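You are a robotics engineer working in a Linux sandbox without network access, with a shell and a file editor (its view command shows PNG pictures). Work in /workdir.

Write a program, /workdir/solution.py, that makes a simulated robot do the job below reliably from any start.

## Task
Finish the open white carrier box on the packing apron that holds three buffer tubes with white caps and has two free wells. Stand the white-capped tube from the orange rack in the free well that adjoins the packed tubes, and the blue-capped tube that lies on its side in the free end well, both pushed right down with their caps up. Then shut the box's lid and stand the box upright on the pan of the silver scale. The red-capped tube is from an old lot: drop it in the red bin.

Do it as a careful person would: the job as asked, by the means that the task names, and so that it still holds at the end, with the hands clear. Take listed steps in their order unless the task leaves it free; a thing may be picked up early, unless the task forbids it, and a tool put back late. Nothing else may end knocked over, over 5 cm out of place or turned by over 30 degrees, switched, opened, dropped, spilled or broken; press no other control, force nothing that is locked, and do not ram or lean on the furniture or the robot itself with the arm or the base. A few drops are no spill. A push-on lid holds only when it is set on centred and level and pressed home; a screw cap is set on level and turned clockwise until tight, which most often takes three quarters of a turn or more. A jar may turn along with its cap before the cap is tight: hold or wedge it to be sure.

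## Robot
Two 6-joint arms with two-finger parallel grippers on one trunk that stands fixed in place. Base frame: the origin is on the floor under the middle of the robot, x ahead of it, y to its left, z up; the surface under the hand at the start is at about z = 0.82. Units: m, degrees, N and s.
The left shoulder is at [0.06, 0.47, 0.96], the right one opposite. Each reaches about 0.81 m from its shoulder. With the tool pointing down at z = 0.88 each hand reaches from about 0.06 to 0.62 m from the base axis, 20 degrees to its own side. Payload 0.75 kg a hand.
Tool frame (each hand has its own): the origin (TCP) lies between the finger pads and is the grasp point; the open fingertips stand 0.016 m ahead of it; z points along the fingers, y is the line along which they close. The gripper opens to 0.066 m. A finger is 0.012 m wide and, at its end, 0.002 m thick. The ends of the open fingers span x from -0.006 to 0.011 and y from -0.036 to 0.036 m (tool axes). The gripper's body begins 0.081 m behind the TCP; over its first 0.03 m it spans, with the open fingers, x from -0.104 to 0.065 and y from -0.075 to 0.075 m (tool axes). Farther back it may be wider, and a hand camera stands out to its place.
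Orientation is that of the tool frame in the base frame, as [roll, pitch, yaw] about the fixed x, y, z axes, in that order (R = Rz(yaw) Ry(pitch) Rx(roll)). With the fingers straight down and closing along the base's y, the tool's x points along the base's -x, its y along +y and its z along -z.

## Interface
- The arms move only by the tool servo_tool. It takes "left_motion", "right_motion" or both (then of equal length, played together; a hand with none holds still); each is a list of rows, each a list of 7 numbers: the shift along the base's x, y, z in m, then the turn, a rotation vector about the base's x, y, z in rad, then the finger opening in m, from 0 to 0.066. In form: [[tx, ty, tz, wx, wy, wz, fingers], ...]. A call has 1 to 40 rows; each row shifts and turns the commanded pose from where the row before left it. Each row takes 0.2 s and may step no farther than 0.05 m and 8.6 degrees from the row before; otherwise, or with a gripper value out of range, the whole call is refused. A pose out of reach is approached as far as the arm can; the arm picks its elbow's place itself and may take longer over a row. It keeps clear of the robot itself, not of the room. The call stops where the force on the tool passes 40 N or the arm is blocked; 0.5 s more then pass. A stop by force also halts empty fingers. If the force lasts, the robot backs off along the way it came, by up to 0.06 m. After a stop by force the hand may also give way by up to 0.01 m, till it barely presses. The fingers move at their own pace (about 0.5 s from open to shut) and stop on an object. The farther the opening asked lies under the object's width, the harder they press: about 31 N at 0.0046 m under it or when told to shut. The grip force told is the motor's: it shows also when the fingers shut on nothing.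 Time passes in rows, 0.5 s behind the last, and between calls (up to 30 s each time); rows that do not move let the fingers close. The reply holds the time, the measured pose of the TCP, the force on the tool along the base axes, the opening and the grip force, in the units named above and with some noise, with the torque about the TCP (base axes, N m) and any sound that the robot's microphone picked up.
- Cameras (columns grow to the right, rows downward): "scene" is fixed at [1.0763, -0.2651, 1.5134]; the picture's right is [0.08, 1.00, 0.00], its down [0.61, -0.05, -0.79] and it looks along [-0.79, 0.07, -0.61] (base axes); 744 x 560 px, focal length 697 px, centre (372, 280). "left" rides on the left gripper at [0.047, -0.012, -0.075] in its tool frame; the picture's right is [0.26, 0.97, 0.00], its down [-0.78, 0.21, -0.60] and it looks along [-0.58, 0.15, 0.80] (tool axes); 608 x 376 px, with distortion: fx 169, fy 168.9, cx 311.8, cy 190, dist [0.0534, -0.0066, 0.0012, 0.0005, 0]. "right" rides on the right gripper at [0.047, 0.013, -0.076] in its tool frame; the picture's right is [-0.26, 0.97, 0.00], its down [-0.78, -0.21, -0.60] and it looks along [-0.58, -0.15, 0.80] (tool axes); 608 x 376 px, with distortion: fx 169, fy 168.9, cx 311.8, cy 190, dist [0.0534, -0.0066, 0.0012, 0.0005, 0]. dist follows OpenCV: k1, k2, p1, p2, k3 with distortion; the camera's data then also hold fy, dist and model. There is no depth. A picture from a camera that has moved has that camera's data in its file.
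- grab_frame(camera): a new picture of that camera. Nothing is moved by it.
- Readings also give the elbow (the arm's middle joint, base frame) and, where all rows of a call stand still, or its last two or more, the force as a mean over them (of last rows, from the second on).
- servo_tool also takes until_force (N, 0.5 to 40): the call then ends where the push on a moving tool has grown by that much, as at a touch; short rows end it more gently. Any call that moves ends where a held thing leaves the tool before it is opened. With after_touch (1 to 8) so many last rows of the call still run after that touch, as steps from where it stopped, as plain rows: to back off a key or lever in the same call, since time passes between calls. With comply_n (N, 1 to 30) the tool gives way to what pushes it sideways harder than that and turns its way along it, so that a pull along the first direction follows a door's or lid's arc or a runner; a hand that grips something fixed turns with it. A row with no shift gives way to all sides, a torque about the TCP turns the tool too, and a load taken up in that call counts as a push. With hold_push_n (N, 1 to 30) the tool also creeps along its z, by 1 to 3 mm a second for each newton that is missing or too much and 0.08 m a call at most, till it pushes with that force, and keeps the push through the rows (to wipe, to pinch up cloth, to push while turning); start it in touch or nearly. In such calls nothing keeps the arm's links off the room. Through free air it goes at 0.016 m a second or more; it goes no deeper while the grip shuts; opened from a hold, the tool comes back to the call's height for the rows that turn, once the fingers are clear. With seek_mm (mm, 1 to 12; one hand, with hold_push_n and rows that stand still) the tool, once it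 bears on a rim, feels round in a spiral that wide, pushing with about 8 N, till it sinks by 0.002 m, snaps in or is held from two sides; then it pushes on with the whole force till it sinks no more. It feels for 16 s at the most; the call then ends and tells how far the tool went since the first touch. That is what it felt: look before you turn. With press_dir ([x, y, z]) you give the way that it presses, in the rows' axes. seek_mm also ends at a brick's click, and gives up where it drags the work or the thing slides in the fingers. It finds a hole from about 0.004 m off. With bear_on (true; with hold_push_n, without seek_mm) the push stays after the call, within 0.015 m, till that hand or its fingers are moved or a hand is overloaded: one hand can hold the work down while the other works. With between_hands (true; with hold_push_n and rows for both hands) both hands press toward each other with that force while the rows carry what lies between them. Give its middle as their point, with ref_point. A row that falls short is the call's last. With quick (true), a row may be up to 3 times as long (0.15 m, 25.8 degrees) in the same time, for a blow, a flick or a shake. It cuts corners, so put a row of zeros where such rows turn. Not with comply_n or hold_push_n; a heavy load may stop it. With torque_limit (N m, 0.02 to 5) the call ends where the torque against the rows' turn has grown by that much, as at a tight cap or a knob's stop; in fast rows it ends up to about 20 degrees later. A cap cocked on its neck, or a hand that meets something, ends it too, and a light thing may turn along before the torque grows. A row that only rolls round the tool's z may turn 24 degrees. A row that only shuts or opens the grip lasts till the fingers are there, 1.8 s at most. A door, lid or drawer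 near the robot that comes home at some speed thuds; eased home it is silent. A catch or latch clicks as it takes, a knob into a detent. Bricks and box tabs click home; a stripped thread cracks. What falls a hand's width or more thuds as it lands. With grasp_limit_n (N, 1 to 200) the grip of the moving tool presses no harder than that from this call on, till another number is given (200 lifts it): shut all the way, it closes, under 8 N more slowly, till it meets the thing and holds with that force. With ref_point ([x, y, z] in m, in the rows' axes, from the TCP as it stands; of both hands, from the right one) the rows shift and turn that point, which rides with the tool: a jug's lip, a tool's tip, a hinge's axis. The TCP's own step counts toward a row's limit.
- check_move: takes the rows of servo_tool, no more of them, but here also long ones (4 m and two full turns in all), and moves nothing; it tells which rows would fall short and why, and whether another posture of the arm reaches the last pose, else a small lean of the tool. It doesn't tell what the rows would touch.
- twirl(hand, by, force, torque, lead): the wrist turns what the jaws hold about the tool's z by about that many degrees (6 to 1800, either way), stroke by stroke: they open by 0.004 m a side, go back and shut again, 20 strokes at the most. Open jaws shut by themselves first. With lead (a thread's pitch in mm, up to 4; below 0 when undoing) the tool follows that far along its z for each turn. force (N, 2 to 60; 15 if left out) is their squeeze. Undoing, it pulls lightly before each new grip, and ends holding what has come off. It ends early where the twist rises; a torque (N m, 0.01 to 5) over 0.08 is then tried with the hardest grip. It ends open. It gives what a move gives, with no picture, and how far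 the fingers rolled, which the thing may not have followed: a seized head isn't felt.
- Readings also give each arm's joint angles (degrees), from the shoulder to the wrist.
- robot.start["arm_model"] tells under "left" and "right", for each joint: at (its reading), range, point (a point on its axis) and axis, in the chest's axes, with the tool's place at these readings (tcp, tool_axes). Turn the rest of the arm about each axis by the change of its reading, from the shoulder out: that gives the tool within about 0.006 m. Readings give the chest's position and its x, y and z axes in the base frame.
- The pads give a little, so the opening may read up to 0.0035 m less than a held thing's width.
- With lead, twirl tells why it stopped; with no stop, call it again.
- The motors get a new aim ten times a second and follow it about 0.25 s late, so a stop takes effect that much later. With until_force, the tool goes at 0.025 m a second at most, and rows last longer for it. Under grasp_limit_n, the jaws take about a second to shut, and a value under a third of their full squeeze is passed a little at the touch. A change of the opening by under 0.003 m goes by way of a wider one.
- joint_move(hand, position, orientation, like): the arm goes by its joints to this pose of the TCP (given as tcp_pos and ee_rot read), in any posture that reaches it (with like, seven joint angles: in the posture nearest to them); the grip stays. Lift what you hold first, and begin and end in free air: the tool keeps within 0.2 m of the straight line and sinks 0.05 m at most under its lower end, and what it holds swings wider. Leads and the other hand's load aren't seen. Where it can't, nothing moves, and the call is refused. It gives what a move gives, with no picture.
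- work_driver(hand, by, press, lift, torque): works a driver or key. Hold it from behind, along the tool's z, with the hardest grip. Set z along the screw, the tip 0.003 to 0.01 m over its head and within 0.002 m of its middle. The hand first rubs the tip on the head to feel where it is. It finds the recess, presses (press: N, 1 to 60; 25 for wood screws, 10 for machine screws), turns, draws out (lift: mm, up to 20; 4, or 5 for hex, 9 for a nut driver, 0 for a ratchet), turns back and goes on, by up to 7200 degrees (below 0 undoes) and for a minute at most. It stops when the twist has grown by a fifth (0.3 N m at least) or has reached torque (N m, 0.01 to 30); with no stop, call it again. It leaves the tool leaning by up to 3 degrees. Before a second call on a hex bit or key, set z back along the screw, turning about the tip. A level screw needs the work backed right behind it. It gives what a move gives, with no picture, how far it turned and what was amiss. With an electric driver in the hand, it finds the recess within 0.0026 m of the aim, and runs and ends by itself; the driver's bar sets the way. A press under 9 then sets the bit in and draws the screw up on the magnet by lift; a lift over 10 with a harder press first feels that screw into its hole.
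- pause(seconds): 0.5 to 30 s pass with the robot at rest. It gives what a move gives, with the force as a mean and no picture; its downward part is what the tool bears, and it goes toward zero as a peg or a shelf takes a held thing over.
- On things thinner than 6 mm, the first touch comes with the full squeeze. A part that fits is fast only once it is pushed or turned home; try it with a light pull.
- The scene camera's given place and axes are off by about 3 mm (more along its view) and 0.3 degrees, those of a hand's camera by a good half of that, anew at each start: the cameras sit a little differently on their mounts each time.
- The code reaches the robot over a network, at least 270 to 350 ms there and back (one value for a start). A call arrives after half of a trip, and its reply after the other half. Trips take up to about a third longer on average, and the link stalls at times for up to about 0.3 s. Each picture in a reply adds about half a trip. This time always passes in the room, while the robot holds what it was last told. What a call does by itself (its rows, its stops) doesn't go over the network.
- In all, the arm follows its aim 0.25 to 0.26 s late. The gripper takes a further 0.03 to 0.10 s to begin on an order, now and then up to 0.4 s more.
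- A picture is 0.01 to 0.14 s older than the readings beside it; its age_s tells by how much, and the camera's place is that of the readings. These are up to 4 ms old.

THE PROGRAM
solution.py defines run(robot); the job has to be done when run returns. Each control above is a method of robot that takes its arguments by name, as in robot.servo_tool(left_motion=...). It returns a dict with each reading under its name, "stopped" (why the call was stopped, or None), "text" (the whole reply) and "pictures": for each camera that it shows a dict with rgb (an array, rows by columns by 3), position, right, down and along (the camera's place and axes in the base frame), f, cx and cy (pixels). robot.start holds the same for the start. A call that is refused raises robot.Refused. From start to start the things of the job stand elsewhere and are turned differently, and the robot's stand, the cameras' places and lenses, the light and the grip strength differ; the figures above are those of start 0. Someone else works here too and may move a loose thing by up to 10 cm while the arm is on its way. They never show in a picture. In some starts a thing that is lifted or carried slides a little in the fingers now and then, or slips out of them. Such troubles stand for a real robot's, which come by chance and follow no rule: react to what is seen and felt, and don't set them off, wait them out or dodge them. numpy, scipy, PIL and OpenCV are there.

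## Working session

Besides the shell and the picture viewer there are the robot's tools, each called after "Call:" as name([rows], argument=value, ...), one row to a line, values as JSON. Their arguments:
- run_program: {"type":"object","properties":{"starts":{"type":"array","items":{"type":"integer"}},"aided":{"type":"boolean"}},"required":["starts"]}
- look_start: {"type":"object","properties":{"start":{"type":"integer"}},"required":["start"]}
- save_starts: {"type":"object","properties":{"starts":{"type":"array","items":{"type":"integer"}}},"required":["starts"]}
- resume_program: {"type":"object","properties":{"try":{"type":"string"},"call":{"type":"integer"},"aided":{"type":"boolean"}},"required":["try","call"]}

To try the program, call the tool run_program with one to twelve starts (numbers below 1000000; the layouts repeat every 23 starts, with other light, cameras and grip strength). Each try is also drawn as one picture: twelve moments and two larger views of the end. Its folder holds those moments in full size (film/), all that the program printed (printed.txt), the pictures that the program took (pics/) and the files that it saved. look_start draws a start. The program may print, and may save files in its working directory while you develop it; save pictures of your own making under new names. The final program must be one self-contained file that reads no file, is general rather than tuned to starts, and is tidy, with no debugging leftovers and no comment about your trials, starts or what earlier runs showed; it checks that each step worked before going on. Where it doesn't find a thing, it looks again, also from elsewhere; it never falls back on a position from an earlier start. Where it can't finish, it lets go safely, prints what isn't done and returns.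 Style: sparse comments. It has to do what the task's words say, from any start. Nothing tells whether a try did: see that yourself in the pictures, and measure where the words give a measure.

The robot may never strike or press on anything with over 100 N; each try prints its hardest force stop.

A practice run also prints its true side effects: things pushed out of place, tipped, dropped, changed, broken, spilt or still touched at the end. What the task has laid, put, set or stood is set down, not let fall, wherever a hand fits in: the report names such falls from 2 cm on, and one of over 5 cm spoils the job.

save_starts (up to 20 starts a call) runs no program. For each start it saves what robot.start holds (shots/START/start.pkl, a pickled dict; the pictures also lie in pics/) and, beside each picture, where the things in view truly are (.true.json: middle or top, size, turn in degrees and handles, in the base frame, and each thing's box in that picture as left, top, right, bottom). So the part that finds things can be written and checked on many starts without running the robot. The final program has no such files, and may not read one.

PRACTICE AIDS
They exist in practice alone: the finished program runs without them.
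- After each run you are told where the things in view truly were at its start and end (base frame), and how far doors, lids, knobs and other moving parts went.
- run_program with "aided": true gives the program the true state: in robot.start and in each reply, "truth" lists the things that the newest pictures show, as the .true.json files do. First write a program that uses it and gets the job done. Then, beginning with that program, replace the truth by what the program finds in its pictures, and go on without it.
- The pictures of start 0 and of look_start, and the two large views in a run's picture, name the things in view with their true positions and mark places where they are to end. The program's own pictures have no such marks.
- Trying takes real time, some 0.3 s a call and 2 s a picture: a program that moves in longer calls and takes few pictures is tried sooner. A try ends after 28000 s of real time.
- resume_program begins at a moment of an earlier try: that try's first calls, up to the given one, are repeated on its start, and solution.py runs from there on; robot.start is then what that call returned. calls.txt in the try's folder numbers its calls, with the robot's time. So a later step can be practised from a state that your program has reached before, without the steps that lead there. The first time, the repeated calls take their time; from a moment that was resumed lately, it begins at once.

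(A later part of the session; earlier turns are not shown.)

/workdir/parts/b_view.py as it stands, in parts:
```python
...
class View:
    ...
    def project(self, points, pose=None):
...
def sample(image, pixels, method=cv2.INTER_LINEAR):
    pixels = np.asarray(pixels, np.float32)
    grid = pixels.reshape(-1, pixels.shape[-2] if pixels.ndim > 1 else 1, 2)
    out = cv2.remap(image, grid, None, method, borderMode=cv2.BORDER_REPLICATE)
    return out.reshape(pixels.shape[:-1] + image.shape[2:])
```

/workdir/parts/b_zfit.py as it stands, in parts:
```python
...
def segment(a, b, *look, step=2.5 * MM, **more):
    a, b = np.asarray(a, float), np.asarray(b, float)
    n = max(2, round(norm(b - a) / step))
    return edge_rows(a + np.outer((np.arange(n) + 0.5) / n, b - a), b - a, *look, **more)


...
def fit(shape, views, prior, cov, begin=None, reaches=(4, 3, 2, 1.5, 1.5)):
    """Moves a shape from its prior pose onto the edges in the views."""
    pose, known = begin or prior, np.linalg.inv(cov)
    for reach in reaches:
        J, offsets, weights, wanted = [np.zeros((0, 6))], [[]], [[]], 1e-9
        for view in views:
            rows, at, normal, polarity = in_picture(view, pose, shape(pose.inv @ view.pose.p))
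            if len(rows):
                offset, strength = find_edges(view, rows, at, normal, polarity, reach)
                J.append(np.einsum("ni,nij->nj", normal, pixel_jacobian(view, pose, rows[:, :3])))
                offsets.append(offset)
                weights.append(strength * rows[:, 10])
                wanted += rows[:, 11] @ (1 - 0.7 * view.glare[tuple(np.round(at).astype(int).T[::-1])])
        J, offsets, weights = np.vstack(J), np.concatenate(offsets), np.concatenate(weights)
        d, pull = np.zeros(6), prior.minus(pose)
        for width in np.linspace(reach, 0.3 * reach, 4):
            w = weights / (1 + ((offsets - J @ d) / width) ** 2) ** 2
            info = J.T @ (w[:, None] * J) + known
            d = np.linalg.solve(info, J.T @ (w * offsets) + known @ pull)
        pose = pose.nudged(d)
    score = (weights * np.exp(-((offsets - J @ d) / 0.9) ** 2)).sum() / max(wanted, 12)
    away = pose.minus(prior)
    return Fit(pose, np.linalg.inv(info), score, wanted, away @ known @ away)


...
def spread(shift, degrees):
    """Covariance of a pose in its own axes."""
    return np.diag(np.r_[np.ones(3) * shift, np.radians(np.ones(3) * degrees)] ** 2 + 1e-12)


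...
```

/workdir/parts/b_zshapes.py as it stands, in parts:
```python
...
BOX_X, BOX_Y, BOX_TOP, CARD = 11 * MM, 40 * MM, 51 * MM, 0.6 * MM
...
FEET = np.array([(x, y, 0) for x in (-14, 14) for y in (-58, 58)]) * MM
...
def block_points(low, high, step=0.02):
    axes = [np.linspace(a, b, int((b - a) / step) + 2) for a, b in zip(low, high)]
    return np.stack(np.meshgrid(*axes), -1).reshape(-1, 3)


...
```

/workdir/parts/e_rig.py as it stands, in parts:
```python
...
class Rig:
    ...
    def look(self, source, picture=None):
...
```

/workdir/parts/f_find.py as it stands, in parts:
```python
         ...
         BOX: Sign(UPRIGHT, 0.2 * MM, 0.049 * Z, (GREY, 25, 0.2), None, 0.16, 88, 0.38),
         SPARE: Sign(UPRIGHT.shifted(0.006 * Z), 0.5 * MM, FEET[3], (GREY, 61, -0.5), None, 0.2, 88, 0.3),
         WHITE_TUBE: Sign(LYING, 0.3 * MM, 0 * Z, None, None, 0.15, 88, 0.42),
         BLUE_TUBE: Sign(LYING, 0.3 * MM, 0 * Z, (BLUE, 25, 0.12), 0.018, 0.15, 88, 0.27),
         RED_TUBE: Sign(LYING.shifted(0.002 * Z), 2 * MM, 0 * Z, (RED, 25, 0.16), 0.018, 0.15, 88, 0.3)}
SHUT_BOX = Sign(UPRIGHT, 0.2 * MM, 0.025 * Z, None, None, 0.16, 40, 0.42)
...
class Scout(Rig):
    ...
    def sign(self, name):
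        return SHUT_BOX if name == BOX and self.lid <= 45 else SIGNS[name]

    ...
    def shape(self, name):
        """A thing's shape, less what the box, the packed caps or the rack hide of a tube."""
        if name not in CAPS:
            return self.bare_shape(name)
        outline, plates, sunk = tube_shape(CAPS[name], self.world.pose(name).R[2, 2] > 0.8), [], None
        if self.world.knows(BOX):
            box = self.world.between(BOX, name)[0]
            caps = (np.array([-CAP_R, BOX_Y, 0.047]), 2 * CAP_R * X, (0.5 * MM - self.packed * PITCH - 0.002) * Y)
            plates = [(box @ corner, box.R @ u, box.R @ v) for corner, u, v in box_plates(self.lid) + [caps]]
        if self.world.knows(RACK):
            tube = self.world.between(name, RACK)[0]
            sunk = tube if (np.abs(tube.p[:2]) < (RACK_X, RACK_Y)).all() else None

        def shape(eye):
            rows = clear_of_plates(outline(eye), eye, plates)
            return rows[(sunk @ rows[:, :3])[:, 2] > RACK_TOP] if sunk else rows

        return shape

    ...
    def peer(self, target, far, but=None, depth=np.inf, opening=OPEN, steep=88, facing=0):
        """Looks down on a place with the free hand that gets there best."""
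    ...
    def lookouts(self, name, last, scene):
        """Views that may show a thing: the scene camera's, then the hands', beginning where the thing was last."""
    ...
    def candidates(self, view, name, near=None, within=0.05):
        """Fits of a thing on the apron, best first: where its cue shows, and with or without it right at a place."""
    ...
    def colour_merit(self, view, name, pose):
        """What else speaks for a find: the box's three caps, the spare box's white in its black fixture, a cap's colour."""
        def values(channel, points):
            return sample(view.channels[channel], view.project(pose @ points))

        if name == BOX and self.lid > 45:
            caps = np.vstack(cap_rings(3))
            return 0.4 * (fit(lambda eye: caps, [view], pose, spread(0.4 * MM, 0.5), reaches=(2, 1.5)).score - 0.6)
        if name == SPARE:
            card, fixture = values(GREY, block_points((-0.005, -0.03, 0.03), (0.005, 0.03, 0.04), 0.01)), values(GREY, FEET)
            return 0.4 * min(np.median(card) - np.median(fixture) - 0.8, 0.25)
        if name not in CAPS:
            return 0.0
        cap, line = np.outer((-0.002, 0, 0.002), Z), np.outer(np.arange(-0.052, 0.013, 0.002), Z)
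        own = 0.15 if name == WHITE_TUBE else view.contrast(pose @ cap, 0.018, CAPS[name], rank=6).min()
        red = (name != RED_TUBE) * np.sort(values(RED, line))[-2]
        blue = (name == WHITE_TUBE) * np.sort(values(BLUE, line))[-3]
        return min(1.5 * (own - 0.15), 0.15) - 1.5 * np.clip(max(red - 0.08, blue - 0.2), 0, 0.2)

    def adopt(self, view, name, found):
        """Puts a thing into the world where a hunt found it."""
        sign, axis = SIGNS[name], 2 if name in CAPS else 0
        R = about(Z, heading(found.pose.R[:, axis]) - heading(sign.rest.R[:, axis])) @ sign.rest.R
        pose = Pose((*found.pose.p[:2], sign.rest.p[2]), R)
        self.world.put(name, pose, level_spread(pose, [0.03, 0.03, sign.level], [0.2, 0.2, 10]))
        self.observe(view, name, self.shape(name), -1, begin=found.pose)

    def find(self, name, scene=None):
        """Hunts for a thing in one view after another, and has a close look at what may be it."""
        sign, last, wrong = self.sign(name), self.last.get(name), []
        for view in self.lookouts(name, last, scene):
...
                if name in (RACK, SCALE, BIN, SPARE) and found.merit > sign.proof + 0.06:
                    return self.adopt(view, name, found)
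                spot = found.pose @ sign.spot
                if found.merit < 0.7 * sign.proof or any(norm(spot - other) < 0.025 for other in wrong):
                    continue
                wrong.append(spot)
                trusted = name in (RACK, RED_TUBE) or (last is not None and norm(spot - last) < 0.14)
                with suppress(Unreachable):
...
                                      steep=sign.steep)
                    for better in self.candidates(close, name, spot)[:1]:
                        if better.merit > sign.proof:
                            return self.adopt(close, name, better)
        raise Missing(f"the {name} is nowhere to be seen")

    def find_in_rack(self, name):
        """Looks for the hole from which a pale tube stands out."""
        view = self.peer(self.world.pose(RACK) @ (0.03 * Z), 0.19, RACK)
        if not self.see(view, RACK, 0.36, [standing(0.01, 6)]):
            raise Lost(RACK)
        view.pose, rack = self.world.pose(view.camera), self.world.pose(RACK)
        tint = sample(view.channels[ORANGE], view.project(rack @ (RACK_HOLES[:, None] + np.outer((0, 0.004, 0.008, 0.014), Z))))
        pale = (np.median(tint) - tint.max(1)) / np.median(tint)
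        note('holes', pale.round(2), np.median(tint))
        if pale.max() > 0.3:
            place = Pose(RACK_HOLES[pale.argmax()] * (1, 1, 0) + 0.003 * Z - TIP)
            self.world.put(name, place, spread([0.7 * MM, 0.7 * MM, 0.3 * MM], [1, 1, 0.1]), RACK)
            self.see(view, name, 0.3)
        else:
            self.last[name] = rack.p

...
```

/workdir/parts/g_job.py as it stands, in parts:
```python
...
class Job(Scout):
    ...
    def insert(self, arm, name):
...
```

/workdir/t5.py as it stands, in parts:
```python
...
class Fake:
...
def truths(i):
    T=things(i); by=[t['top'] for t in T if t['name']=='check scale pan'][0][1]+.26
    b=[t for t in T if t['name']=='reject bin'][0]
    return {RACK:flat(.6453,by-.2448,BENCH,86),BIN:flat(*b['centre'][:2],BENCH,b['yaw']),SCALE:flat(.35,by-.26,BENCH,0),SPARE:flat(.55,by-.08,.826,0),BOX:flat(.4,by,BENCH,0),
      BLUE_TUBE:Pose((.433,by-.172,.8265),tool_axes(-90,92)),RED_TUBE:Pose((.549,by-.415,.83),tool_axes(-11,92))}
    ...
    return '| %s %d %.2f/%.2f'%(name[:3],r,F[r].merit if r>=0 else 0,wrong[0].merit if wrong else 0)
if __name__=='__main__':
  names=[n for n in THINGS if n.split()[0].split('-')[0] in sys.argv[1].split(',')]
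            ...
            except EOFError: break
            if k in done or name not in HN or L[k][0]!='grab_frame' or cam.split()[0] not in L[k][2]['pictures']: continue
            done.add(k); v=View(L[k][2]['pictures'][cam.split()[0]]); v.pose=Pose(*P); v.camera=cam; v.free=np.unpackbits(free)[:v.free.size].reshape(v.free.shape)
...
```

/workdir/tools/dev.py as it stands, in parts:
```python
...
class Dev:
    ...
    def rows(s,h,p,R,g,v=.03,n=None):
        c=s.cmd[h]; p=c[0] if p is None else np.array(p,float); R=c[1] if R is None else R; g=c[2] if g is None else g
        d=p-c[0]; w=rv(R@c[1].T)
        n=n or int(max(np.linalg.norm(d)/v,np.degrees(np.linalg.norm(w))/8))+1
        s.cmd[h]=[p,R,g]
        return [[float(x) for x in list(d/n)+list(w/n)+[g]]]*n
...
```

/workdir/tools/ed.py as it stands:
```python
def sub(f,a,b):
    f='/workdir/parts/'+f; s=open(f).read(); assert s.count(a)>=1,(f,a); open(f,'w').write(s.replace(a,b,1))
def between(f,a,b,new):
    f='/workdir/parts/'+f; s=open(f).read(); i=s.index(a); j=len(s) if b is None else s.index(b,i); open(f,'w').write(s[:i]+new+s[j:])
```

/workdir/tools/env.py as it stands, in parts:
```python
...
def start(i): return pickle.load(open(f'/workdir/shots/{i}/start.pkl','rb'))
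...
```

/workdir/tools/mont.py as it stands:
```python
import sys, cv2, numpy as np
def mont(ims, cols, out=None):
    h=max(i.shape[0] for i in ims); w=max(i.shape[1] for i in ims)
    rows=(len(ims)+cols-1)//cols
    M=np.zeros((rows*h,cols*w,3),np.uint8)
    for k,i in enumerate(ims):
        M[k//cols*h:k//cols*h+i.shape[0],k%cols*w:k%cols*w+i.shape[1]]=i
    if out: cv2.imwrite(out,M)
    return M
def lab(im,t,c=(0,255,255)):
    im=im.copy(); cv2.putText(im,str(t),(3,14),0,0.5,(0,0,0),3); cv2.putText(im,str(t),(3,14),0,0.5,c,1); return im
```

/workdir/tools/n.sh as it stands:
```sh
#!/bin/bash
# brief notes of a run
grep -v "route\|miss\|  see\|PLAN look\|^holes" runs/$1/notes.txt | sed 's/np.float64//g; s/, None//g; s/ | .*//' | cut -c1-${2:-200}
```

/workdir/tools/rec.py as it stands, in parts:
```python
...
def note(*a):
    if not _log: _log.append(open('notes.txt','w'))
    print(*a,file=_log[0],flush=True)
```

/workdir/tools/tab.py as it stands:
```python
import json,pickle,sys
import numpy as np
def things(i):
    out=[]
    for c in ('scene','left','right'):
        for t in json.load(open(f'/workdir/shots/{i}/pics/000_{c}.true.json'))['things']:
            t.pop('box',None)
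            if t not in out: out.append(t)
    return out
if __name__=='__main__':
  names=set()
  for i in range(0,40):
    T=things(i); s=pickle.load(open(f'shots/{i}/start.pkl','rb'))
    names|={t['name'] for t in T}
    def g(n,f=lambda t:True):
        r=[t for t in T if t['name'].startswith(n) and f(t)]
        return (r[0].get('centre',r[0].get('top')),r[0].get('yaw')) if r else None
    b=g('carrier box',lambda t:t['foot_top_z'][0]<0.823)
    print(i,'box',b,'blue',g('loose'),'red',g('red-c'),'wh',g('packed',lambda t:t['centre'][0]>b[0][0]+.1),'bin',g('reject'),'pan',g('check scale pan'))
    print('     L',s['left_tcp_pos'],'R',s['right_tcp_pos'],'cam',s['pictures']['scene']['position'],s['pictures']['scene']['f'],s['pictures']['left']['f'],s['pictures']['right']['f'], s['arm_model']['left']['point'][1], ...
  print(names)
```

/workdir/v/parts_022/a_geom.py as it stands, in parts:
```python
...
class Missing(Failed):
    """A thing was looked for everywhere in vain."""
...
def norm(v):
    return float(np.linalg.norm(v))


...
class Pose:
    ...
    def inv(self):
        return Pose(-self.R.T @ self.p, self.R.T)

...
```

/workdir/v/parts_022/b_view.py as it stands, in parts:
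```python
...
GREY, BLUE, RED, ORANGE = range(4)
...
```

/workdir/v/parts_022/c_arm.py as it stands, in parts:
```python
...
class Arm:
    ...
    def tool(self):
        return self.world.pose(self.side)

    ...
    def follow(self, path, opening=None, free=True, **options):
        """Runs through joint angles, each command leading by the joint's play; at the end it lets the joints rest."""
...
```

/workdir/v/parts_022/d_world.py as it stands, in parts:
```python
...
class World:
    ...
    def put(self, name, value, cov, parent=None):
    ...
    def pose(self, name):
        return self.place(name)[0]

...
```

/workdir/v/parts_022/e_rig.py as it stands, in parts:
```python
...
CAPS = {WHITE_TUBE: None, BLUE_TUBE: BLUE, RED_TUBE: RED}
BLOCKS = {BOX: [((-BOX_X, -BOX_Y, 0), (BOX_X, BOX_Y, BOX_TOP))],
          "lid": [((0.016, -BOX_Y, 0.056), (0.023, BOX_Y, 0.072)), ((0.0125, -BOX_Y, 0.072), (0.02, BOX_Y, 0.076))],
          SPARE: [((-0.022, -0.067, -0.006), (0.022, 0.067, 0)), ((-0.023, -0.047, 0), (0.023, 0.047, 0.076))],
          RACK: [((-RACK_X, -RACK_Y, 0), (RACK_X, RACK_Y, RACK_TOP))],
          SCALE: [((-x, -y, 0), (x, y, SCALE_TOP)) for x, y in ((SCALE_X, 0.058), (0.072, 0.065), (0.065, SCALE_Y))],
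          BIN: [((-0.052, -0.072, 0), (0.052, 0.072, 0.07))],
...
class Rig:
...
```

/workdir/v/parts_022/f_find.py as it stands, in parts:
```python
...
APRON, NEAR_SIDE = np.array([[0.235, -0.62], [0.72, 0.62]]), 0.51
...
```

```bash
cd /workdir && cat > t6.py <<'E'
exec(open('t5.py').read().split("if __name__")[0])
def feats(v,pose):
    val=lambda pts: sample(v.channels[GREY],v.project(pose@pts))
    eye=pose.inv@v.pose.p
    s=np.sign(eye[:2])
    # just above the fixture's wall on the faces toward the eye
    front=val(block_points((s[0]*.011,-.03,.027),(s[0]*.01101,.03,.033),.01)); end=val(block_points((-.006,s[1]*.04,.027),(.006,s[1]*.04001,.033),.01))
    inner=val(block_points((-0.005, -0.03, 0.03), (0.005, 0.03, 0.04), 0.01)); rim=val(block_points((-0.011, -0.035, 0.05), (0.02, 0.035, 0.051), 0.005))
    f=np.median(val(FEET))
    return np.array([np.median(front),np.median(end),np.median(inner),np.median(rim)])-f
T=[];W=[]
Scout.colour_merit=lambda *a:0
for i in range(int(sys.argv[1]),40,2):
    job=Scout(Fake(i)); v=job.look('scene',job.robot.start['pictures']['scene']); TR=truths(i); name=SPARE
    for n in TR:
        if n==name: break
        job.world.put(n,TR[n],spread(.001,1))
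    F=job.candidates(v,name); true=TR[name]
    wrong=[f for f in F if norm((f.pose.p-true.p)[:2])>.04]; right=[f for f in F if norm((f.pose.p-true.p)[:2])<.018]
    print(i,'%.2f'%right[0].merit,feats(v,right[0].pose).round(1),*['| %.2f %s %s'%(w.merit,(w.pose.p-true.p)[:2].round(2),feats(v,w.pose).round(1)) for w in wrong[:1]])
E
export OMP_NUM_THREADS=1; python t6.py 0 > v/o1.txt & python t6.py 1 > v/o2.txt; wait; sort -n v/o1.txt v/o2.txt
```

```text
0 0.51 [0.8 0.8 0.9 1. ] | 0.37 [ 0.03 -0.32] [-0.5  0.1 -0.4 -0.2]
1 0.73 [0.9 0.6 0.  0.3] | 0.45 [0.03 0.26] [-0.1 -0.2 -0.3  0. ]
2 0.75 [ 1.1  0.7 -0.   0.2] | 0.45 [0.03 0.25] [-0.  -0.2 -0.3 -0.1]
3 0.76 [1.  1.  0.4 0.5] | 0.42 [ 0.02 -0.34] [-0.  -0.2 -0.   0.1]
4 0.71 [0.7 1.  0.4 0.6] | 0.51 [0.02 0.24] [-0.7 -0.4 -0.7 -0.6]
5 0.50 [0.8 0.7 0.9 1. ] | 0.34 [-0.05 -0.34] [-0.1  0.4  0.5  0.5]
6 0.40 [0.7 0.6 0.9 0.9] | 0.31 [-0.12 -0.16] [-0.1 -0.2 -0.2 -0.2]
7 0.45 [0.7 0.7 0.9 0.9] | 0.32 [ 0.03 -0.34] [0.1 0.  0.1 0.1]
8 0.58 [0.9 0.8 0.1 0.3] | 0.44 [0.03 0.26] [-0.1 -0.2 -0.4 -0.1]
9 0.57 [0.8 0.3 1.1 0.9] | 0.33 [ 0.01 -0.66] [0.4 0.3 0.4 0.4]
10 0.78 [0.9 0.8 0.2 0.4] | 0.61 [0.03 0.27] [-0.3 -0.1 -0.3 -0.1]
11 0.70 [0.9 0.9 0.7 0.8] | 0.45 [-0.   -0.05] [-0.  -1.2  0.1  0.1]
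12 0.44 [0.8 0.4 1.  0.9] | 0.44 [-0.12  0.33] [0.5 0.5 0.5 0.5]
13 0.64 [0.8 1.  0.7 0.7] | 0.35 [0.03 0.26] [-0.3 -0.2 -0.3  0.1]
14 0.54 [0.8 1.  0.3 0.7] | 0.39 [0.04 0.27] [-0.3 -0.1 -0.3 -0. ]
15 0.58 [0.9 1.1 0.7 0.8] | 0.39 [-0.16  0.05] [0.  0.  0.2 0. ]
16 0.57 [0.9 1.  0.7 0.8] | 0.36 [-0.05 -0.33] [0.5 0.6 0.5 0.4]
17 0.74 [0.7 0.7 0.1 0.4] | 0.57 [0.04 0.26] [-0.4 -0.1 -0.3 -0.1]
18 0.45 [1.  1.1 0.7 0.8] | 0.27 [0.03 0.26] [-0.3 -0.2 -0.3  0.5]
19 0.54 [0.9 1.1 0.6 0.7] | 0.33 [-0.04 -0.32] [ 0.1 -0.  -0.  -0. ]
20 0.59 [0.4 0.  0.5 0.3] | 0.34 [-0.06 -0.33] [0.1 0.1 0.1 0.1]
21 0.43 [0.8 0.4 0.9 0.9] | 0.29 [ 0.02 -0.34] [ 0.1 -0.   0.2  0.1]
22 0.55 [0.7 0.4 0.8 1. ] | 0.38 [ 0.02 -0.33] [0.4 0.4 0.4 0.2]
23 0.46 [1.  0.9 1.  1. ] | 0.38 [-0.01 -0.39] [-0.1 -0.3  0.   0. ]
24 0.73 [0.9 0.7 0.2 0.4] | 0.45 [0.03 0.26] [-0.1 -0.2 -0.4 -0.2]
25 0.70 [0.9 0.8 0.5 0.7] | 0.34 [ 0.02 -0.35] [0.3 0.1 0.3 0.3]
26 0.42 [0.9 0.5 1.  1. ] | 0.35 [-0.06 -0.34] [0.2 0.3 0.2 0.2]
27 0.49 [0.9 1.  0.5 0.8] | 0.43 [-0.05 -0.33] [ 0.2  0.3  0.2 -0. ]
28 0.46 [0.9 1.  0.5 0.7] | 0.37 [0.2  0.48] [-0.1  0.   0.1  0.1]
29 0.52 [1.  1.1 0.7 0.9] | 0.38 [0.03 0.26] [-0.4 -0.2 -0.3  0.2]
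30 0.53 [0.9 1.  0.6 0.8] | 0.43 [-0.05 -0.33] [0.2 0.5 0.4 0.3]
31 0.64 [0.9 0.7 1.  0.9] | 0.34 [-0.02  0.43] [0.7 0.8 0.7 0.7]
32 0.50 [0.7 0.6 0.9 0.9] | 0.32 [-0.05 -0.33] [0.2 0.2 0.2 0.2]
33 0.57 [0.4 0.5 0.7 0.7] | 0.33 [ 0.03 -0.32] [-0.4 -0.2 -0.3 -0.2]
34 0.47 [0.6 0.5 0.8 0.7] | 0.38 [0.03 0.27] [0.9 0.4 0.9 0.9]
35 0.41 [0.7 0.7 0.9 0.9] | 0.34 [ 0.02 -0.33] [-0.  -0.   0.   0.1]
36 0.57 [0.9 1.  0.6 0.7] | 0.41 [-0.05 -0.34] [0.5 0.5 0.3 0.3]
37 0.48 [0.7 0.7 0.9 0.9] | 0.36 [ 0.02 -0.36] [-0.3 -0.3 -0.1 -0.1]
38 0.66 [0.6 1.1 0.5 0.8] | 0.42 [-0.    0.05] [ 0.2 -0.5 -0.2  0.2]
39 0.49 [0.8 0.2 0.9 0.9] | 0.34 [ 0.02 -0.66] [ 0.3 -0.1  0.3  0.6]
```

```bash
cd /workdir && python - <<'E'
import sys; sys.path.insert(0,'tools')
from ed import *
between('f_find.py','            card, fixture =','        if name not in CAPS:\n            return 0.0','''            card = segment((0, -0.03, 0.03), (0, 0.03, 0.03))[:, :3] + BOX_X * X * np.sign((pose.inv @ view.pose.p)[0])
            return 0.4 * min(np.median(values(GREY, card)) - np.median(values(GREY, FEET)) - 0.6, 0.15)
''')
between('f_find.py','    def find(self','    def find_in_rack','''    def find(self, name, scene=None):
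        """Hunts for a thing in one view after another, and has a close look at what may be it."""
        sign, last, doubted = self.sign(name), self.last.get(name), []
        for view in self.lookouts(name, last, scene):
            for found in self.candidates(view, name, None if sign.cue else last, 0.17)[:2]:
                spot = found.pose @ sign.spot
                again = any(norm(spot - other) < 0.025 for other in doubted)
                if found.merit > sign.proof + (0.1 if name in (RACK, SCALE, BIN, SPARE) else 0.2 if again else np.inf):
                    return self.adopt(view, name, found)
                if again or found.merit < 0.7 * sign.proof:
                    continue
                doubted.append(spot)
                trusted = name in (RACK, RED_TUBE) or (last is not None and norm(spot - last) < 0.14)
                with suppress(Unreachable):
                    close = self.peer(found.pose @ (sign.spot * Z), sign.far, depth=np.inf if trusted else NEAR_SIDE,
                                      steep=sign.steep)
                    for better in self.candidates(close, name, spot)[:1]:
                        if better.merit > sign.proof:
                            return self.adopt(close, name, better)
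        raise Missing(f"the {name} is nowhere to be seen")

''')
sub('f_find.py','0.018, 0.15, 88, 0.27)','0.018, 0.15, 88, 0.36)')
sub('f_find.py','None, 0.2, 88, 0.3)','None, 0.2, 88, 0.34)')
E
export OMP_NUM_THREADS=1; (timeout 560 python t5.py spare $(seq 0 1 39) > v/o1.txt 2>&1 & (HN=box timeout 560 python t5.py spare runs/023*; timeout 400 python t5.py red runs/02[13]* | paste -s ) > v/o2.txt 2>&1; wait; sort -n v/o1.txt | paste - - - - -; cat v/o2.txt)
```

```text
 0 | spa 0 0.57/0.09	 1 | spa 0 0.79/0.37	 2 | spa 0 0.81/0.26	 3 | spa 0 0.82/0.38	 4 | spa 0 0.75/0.13
 5 | spa 0 0.56/0.13	 6 | spa 0 0.46/0.01	 7 | spa 0 0.51/0.11	 8 | spa 0 0.64/0.31	 9 | spa 0 0.63/0.26
10 | spa 0 0.84/0.31	11 | spa 0 0.76/0.20	12 | spa 0 0.50/0.39	13 | spa 0 0.70/0.22	14 | spa 0 0.60/0.22
15 | spa 0 0.64/0.29	16 | spa 0 0.63/0.30	17 | spa 0 0.78/0.21	18 | spa 0 0.51/0.12	19 | spa 0 0.60/0.12
20 | spa 0 0.54/0.17	21 | spa 0 0.49/0.10	22 | spa 0 0.61/0.31	23 | spa 0 0.52/0.21	24 | spa 0 0.79/0.24
25 | spa 0 0.76/0.36	26 | spa 0 0.48/0.26	27 | spa 0 0.55/0.27	28 | spa 0 0.52/0.21	29 | spa 0 0.58/0.15
30 | spa 0 0.59/0.30	31 | spa 0 0.70/0.38	32 | spa 0 0.56/0.17	33 | spa 0 0.55/0.10	34 | spa 0 0.49/0.44
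35 | spa 0 0.47/0.17	36 | spa 0 0.63/0.39	37 | spa 0 0.53/0.16	38 | spa 0 0.70/0.27	39 | spa 0 0.55/0.25

40 3 l | spa -1 0.00/0.11   40 5 l | spa 6 -0.13/0.23   40 7 l | spa 0 0.49/0.29*  
41 3 r | spa -1 0.00/0.05   41 6 l | spa 0 0.49/0.32*  
42 3 l | spa -1 0.00/0.09   42 5 l | spa 6 -0.07/0.32   42 7 l | spa 0 0.42/0.36*  
43 3 r | spa 0 0.38/0.09*  43 6 l | spa 0 0.40/0.37*  
44 3 l | spa -1 0.00/0.13   44 5 l | spa -1 0.00/0.21   44 7 l | spa 0 0.41/0.12*  
45 3 l | spa -1 0.00/0.09   45 5 l | spa -1 0.00/0.11   45 7 l | spa 0 0.39/0.22*  
46 39 l | spa -1 0.00/0.22   46 41 l | spa 0 0.38/0.33*  
53 3 l | spa -1 0.00/0.15   53 5 l | spa -1 0.00/0.21*  	20 159 s | red 2 0.13/0.00*  20 161 r | red 0 0.48/0.00*  	25 145 s | red 0 0.56/0.00*  25 147 r | red 0 0.95/0.00*  	28 58 s | red 0 0.81/0.00*  28 60 r | red 0 0.94/0.00*  	31 149 s | red 0 0.63/0.00*  31 151 r | red 0 0.99/0.00*  	33 151 s | red 0 0.75/0.00*  33 153 r | red 0 0.98/0.00*  	36 203 s | red 0 0.73/0.00*  36 205 r | red 0 0.97/0.00*  	40 174 s | red 0 0.82/0.00*  40 176 r | red 0 0.94/0.00*  	41 149 s | red 0 0.76/0.00*  41 151 r | red 0 0.89/0.00*  	42 133 s | red 0 0.67/0.00*  42 135 r | red 0 1.00/0.00*  	43 92 s | red 0 0.79/0.00*  43 94 r | red 0 0.34/0.00*  	44 139 s | red 0 0.81/0.00*  44 141 r | red 0 0.95/0.00*  	45 139 s | red 0 0.85/0.00*  45 141 r | red 0 0.97/0.00*  	46 221 s | red 0 0.74/0.00*  46 223 r | red 0 0.92/0.00*  	53 156 s | red 0 0.95/0.00*  53 158 r | red 0 0.93/0.00*  
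```

```bash
cd /workdir && python - <<'E'
import cv2,glob,sys
sys.path.insert(0,'tools')
from mont import mont
fs=sorted(glob.glob('runs/023_start43/hunt/*red*'))+sorted(glob.glob('runs/021_start20/hunt/*red*'))
mont([cv2.resize(cv2.imread(f),(760,500)) for f in fs],2,'v/a.png')
E
tools/n.sh 023_start43 150 | tail -9;  grep -a "see.* red" runs/023_start43/notes.txt
```

```text
STEP drop the red-capped tube in the bin 90 272.0
HUNT 92 s red-capped tube 0.72 (0.556 -0.082 -16)
HUNT 94 r red-capped tube 0.39 (0.552 -0.087 -17)
PLAN take the red-capped tube 1.67 ['right', 'h-17 l30', '']
gripped 0.009 [12.4 0.9 19.7]
held [13.4 -0.1 20.1] 119.29281031889765
PLAN reach the bin 0.15 ['']
PLAN reach the bin 0.15 ['']
IN BIN 188 4480 0.9678571428571429 0.80285805
  see 94 r red 0.63/0.63 n88 [-1.6 -0.1 -0.6 -0.3 0.1 0.1]  
  see 96 r red 0.77/0.77 n88 [-1.3 0.1 0.4 0.5 0.0 -0.1]  
  see 98 r red 0.79/0.78 n88 [-0.7 -1.0 -0.5 0.3 0.1 -0.2]  
  see 100 r red 0.74/0.73 n88 [-1.4 0.9 0.2 0.2 0.0 0.2]  
  see 107 r red 0.70/0.69 n35 [0.1 -0.2 1.3 0.0 -0.9 0.0]  
```

View /workdir/v/a.png

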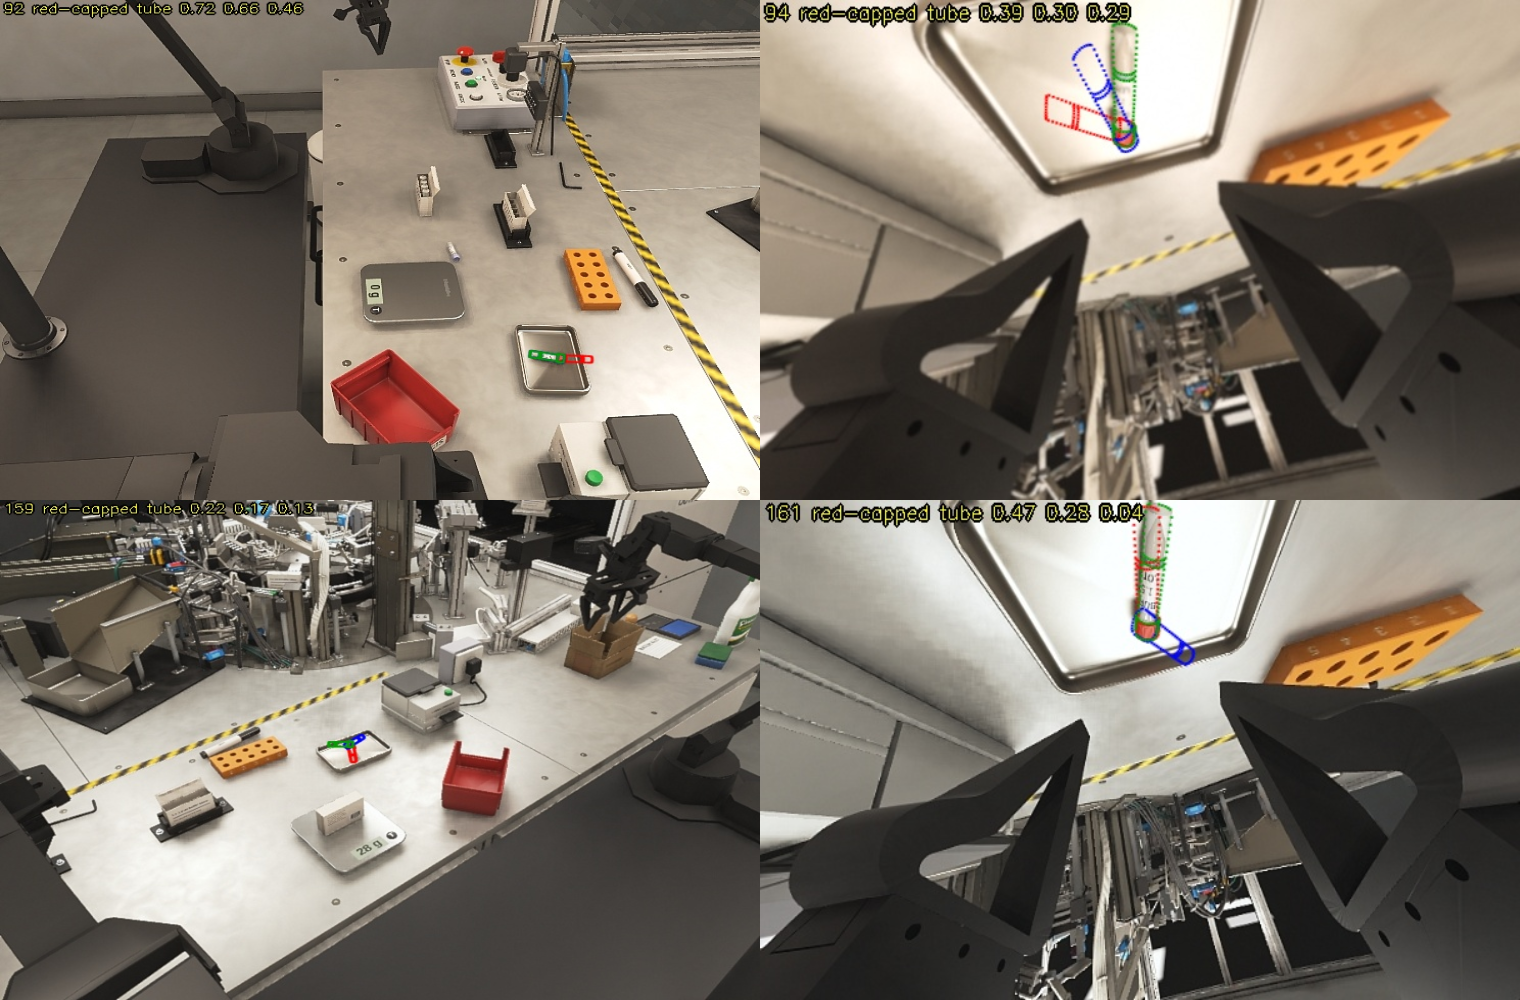

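```bash
cd /workdir && python - <<'E'
import sys; sys.path.insert(0,'tools')
from ed import *
sub('b_zfit.py','J, offsets, weights, wanted = [np.zeros((0, 6))], [[]], [[]], 1e-9','J, offsets, weights, seen, glaring = [np.zeros((0, 6))], [[]], [[]], 0.0, 0.0')
between('b_zfit.py','                wanted += rows','        J, offsets, weights = np.vstack','''                seen += rows[:, 11].sum()
                glaring += rows[:, 11] @ view.glare[tuple(np.round(at).astype(int).T[::-1])]
''')
sub('b_zfit.py','/ max(wanted, 12)','/ max(seen - 0.7 * glaring, 12)')
sub('b_zfit.py','score, wanted, away','score, seen, away')
sub('f_find.py','found.pose @ (sign.spot * Z), sign.far','found.pose @ np.mean(BLOCKS[name][0], 0), sign.far')
sub('f_find.py','0.018, 0.15, 88, 0.3)}','0.018, 0.15, 88, 0.26)}')
E
cat > exp_drop.py <<'E'
# fault injection, development only: lets a load go part way through its first long carry
import os
_start=int(os.getcwd().split('start')[-1]) if 'start' in os.getcwd() else 0
DROPS={WHITE_TUBE:[.35,.7,.55][_start%3],RED_TUBE:.6,BLUE_TUBE:.5}
_route=Rig.route
def route(self,arm,goal,opening,clear):
    path=_route(self,arm,goal,opening,clear)
    if arm.load in DROPS:
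        n=int(len(path)*DROPS.pop(arm.load)); arm.follow(path[:n]); note('FAULT drop',arm.load,arm.tool.p,self.robot.n)
        self.robot.servo_tool(**{arm.side+'_motion':[[0,0,0,0,0,0,.016]]*3})
        return path[n:]
    return path
Rig.route=route
note('cwd',os.getcwd())
E
./build.sh exp_drop.py
```

```text
(no output)
```

Call:
run_program(starts=[46,43,47], aided=true)

```text
start 46: the program ran to its end; ended at 609 s after 182 calls; force stops 0; side effects: none; picture: runs/024_start46/film.png
truly, at the start (base frame, m): packed small tube middle [0.636, -0.112, 0.846], turned -90.0 degrees; fourth well of the carrier box in dial pocket 3 top [0.4, 0.065, 0.822], turned -90.0 degrees; loose small tube middle [0.433, -0.073, 0.826], turned 0.0 degrees; last well of the carrier box in dial pocket 3 top [0.4, 0.05, 0.822], turned -90.0 degrees; box lid middle [0.417, 0.08, 0.883], turned to 120.0 degrees (shut 0.0, open 115.0); carrier box middle [0.4, 0.08, 0.845], turned -90.0 degrees; check scale pan top [0.368, -0.18, 0.838], turned -90.0 degrees; red-capped old-lot tube middle [0.53, -0.331, 0.83], turned -101.0 degrees; reject bin middle [0.351, -0.458, 0.855], turned 18.0 degrees; check scale tare button middle [0.292, -0.225, 0.839], slid to -0.0 (shut 0.0, open 0.002); packed small tube middle [0.4, 0.08, 0.845], turned -16.0 degrees; packed small tube middle [0.4, 0.095, 0.845], turned -53.0 degrees; packed small tube middle [0.4, 0.11, 0.845], turned -90.0 degrees; check scale middle [0.35, -0.18, 0.829], turned -90.0 degrees; steel tray middle [0.535, -0.335, 0.828], turned -95.0 degrees; box lid middle [0.567, 0.0, 0.889], turned to 120.0 degrees (shut 0.0, open 115.0)
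truly, at the end (base frame, m): packed small tube middle [0.466, 0.032, 0.826], turned -118.0 degrees; last well of the carrier box in dial pocket 3 top [0.399, 0.049, 0.822], turned -91.0 degrees; carrier box middle [0.399, 0.079, 0.845], turned -91.0 degrees; check scale pan top [0.368, -0.18, 0.838], turned -90.0 degrees; red-capped old-lot tube middle [0.332, -0.478, 0.83], turned -144.0 degrees; reject bin middle [0.352, -0.455, 0.855], turned 18.0 degrees; print button middle [0.513, -0.565, 0.9], slid to -0.0 (shut 0.0, open 0.004); index button middle [0.546, 0.463, 0.895], slid to -0.0 (shut 0.0, open 0.004); reset button middle [0.546, 0.527, 0.895], slid to -0.0 (shut 0.0, open 0.004); emergency stop button middle [0.55, 0.591, 0.916], slid to 0.0 (shut 0.0, open 0.007); check button middle [0.546, 0.399, 0.895], slid to -0.0 (shut 0.0, open 0.004); printer lid middle [0.591, -0.535, 0.902], turned to -0.0 degrees (shut 0.0, open 105.0); label printer middle [0.551, -0.535, 0.857], turned -90.0 degrees; feeder switch middle [0.636, 0.463, 0.901], turned to 0.0 degrees (shut 0.0, open 90.0); hood light switch middle [0.636, 0.527, 0.901], turned to 90.0 degrees (shut 0.0, open 90.0); check scale tare button middle [0.292, -0.225, 0.839], slid to -0.0 (shut 0.0, open 0.002)
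truly, parts that move: box lid turns from 0 (shut) to 115 (open) degrees: 120 at the start, 120 to 122.6 on the way, 122.6 at the end; check scale tare button slides from 0 (shut) to 2 (open) mm: -0 at the start, -0 to -0 on the way, -0 at the end; box lid turns from 0 (shut) to 115 (open) degrees: 120 at the start, 120 to 120 on the way, 120 at the end; print button slides from 0 (shut) to 4 (open) mm: -0 at the start, -0 to -0 on the way, -0 at the end; printer lid turns from 0 (shut) to 105 (open) degrees: -0 at the start, -0 to -0 on the way, -0 at the end; box lid turns from 0 (shut) to 115 (open) degrees: 120 at the start, 120 to 122.7 on the way, 122.7 at the end; emergency stop button slides from 0 (shut) to 7 (open) mm: 0 at the start, 0 to 0 on the way, 0 at the end; index button slides from 0 (shut) to 4 (open) mm: -0 at the start, -0 to -0 on the way, -0 at the end
Not done (the blue-capped tube is nowhere to be seen): stand the blue-capped tube in its well, shut the lid, stand the box on the scale.

start 43: the program ran to its end; ended at 913 s after 305 calls; force stops 0; side effects: dial box3 tipped; packed dial box3 tipped; packed dial box3 tipped; packed dial box3 tipped; picture: runs/024_start43/film.png
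truly, at the start (base frame, m): packed small tube middle [0.636, 0.138, 0.846], turned -90.0 degrees; fourth well of the carrier box in dial pocket 3 top [0.4, 0.315, 0.822], turned -90.0 degrees; loose small tube middle [0.433, 0.177, 0.826], turned 0.0 degrees; last well of the carrier box in dial pocket 3 top [0.4, 0.3, 0.822], turned -90.0 degrees; box lid middle [0.417, 0.33, 0.883], turned to 120.0 degrees (shut 0.0, open 115.0); carrier box middle [0.4, 0.33, 0.845], turned -90.0 degrees; check scale pan top [0.368, 0.07, 0.838], turned -90.0 degrees; red-capped old-lot tube middle [0.53, -0.081, 0.83], turned -101.0 degrees; reject bin middle [0.303, -0.179, 0.855], turned 35.0 degrees; check scale tare button middle [0.292, 0.025, 0.839], slid to -0.0 (shut 0.0, open 0.002); check scale middle [0.35, 0.07, 0.829], turned -90.0 degrees; packed small tube middle [0.4, 0.33, 0.845], turned -16.0 degrees; packed small tube middle [0.4, 0.345, 0.845], turned -53.0 degrees; packed small tube middle [0.4, 0.36, 0.845], turned -90.0 degrees; steel tray middle [0.535, -0.085, 0.828], turned -95.0 degrees; box lid middle [0.567, 0.25, 0.889], turned to 120.0 degrees (shut 0.0, open 115.0)
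truly, at the end (base frame, m): fourth well of the carrier box in dial pocket 3 top [0.379, 0.335, 0.831], turned -102.0 degrees; loose small tube middle [0.365, 0.198, 0.826], turned -91.0 degrees; last well of the carrier box in dial pocket 3 top [0.376, 0.32, 0.831], turned -102.0 degrees; box lid middle [0.443, 0.337, 0.823], turned to 86.8 degrees (shut 0.0, open 115.0); carrier box middle [0.405, 0.345, 0.832], turned -102.0 degrees; check scale pan top [0.368, 0.07, 0.838], turned -90.0 degrees; red-capped old-lot tube middle [0.3, -0.172, 0.83], turned -153.0 degrees; reject bin middle [0.303, -0.179, 0.855], turned 35.0 degrees; print button middle [0.513, -0.315, 0.9], slid to -0.0 (shut 0.0, open 0.004); shipping carton left flap middle [0.462, -0.719, 0.904], turned to 7.0 degrees (shut -90.0, open 60.0); check button middle [0.546, 0.649, 0.895], slid to -0.0 (shut 0.0, open 0.004); label printer plug middle [0.602, -0.477, 0.872], turned -90.0 degrees; label printer cord middle [0.546, -0.422, 0.831]; shipping carton front flap middle [0.415, -0.797, 0.909], turned to 6.0 degrees (shut -90.0, open 60.0); index button middle [0.546, 0.713, 0.895], slid to -0.0 (shut 0.0, open 0.004); printer lid middle [0.591, -0.285, 0.902], turned to -0.0 degrees (shut 0.0, open 105.0)
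truly, parts that move: box lid turns from 0 (shut) to 115 (open) degrees: 120 at the start, 120 to 132.3 on the way, 132.3 at the end; check scale tare button slides from 0 (shut) to 2 (open) mm: -0 at the start, -0 to -0 on the way, -0 at the end; box lid turns from 0 (shut) to 115 (open) degrees: 120 at the start, 120 to 120 on the way, 120 at the end; box lid turns from 0 (shut) to 115 (open) degrees: 120 at the start, 86.8 to 132.3 on the way, 86.8 at the end; check button slides from 0 (shut) to 4 (open) mm: -0 at the start, -0 to -0 on the way, -0 at the end; print button slides from 0 (shut) to 4 (open) mm: -0 at the start, -0 to -0 on the way, -0 at the end; top drawer slides from 0 (shut) to 340 (open) mm: 0 at the start, 0 to 0 on the way, 0 at the end; box lid turns from 0 (shut) to 115 (open) degrees: 132.3 at the start, 132.3 to 132.3 on the way, 132.3 at the end
Not done (the box is nowhere to be seen): stand the blue-capped tube in its well, shut the lid, stand the box on the scale.

start 47: the program ran to its end; ended at 899 s after 273 calls; force stops 0; side effects: none; picture: runs/024_start47/film.png
truly, at the start (base frame, m): packed small tube middle [0.636, -0.112, 0.846], turned -90.0 degrees; fourth well of the carrier box in dial pocket 3 top [0.4, 0.065, 0.822], turned -90.0 degrees; loose small tube middle [0.433, -0.073, 0.826], turned 0.0 degrees; last well of the carrier box in dial pocket 3 top [0.4, 0.05, 0.822], turned -90.0 degrees; box lid middle [0.417, 0.08, 0.883], turned to 120.0 degrees (shut 0.0, open 115.0); carrier box middle [0.4, 0.08, 0.845], turned -90.0 degrees; check scale pan top [0.368, -0.18, 0.838], turned -90.0 degrees; red-capped old-lot tube middle [0.53, -0.331, 0.83], turned -101.0 degrees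; reject bin middle [0.326, -0.339, 0.855], turned 113.0 degrees; packed small tube middle [0.4, 0.11, 0.845], turned -90.0 degrees; packed small tube middle [0.4, 0.095, 0.845], turned -53.0 degrees; packed small tube middle [0.4, 0.08, 0.845], turned -16.0 degrees; check scale tare button middle [0.292, -0.225, 0.839], slid to -0.0 (shut 0.0, open 0.002); check scale middle [0.35, -0.18, 0.829], turned -90.0 degrees; box lid middle [0.567, 0.0, 0.889], turned to 120.0 degrees (shut 0.0, open 115.0); carrier box middle [0.55, 0.0, 0.851], turned -90.0 degrees
truly, at the end (base frame, m): fourth well of the carrier box in dial pocket 3 top [0.368, -0.164, 0.84], turned 90.0 degrees; last well of the carrier box in dial pocket 3 top [0.368, -0.149, 0.84], turned 90.0 degrees; box lid middle [0.37, -0.179, 0.889], turned to -0.0 degrees (shut 0.0, open 115.0); carrier box middle [0.368, -0.179, 0.863], turned 90.0 degrees; check scale pan top [0.368, -0.18, 0.838], turned -90.0 degrees; red-capped old-lot tube middle [0.343, -0.335, 0.83], turned 114.0 degrees; reject bin middle [0.326, -0.339, 0.855], turned 113.0 degrees; print button middle [0.513, -0.565, 0.9], slid to -0.0 (shut 0.0, open 0.004); printer lid middle [0.591, -0.535, 0.902], turned to -0.0 degrees (shut 0.0, open 105.0); label printer middle [0.551, -0.535, 0.857], turned -90.0 degrees; check scale tare button middle [0.292, -0.225, 0.839], slid to -0.0 (shut 0.0, open 0.002); steel tray middle [0.537, -0.335, 0.828], turned -95.0 degrees; check scale middle [0.35, -0.18, 0.829], turned -90.0 degrees; label printer plug middle [0.602, -0.728, 0.872], turned -90.0 degrees
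truly, parts that move: box lid turns from 0 (shut) to 115 (open) degrees: 120 at the start, 120 to 120 on the way, 120 at the end; check scale tare button slides from 0 (shut) to 2 (open) mm: -0 at the start, -0 to -0 on the way, -0 at the end; box lid turns from 0 (shut) to 115 (open) degrees: 120 at the start, 120 to 120 on the way, 120 at the end; print button slides from 0 (shut) to 4 (open) mm: -0 at the start, -0 to -0 on the way, -0 at the end; printer lid turns from 0 (shut) to 105 (open) degrees: -0 at the start, -0 to -0 on the way, -0 at the end; box lid turns from 0 (shut) to 115 (open) degrees: 120 at the start, -0 to 150 on the way, -0 at the end; check button slides from 0 (shut) to 4 (open) mm: -0 at the start, -0 to -0 on the way, -0 at the end; reset button slides from 0 (shut) to 4 (open) mm: -0 at the start, -0 to -0 on the way, -0 at the end
```

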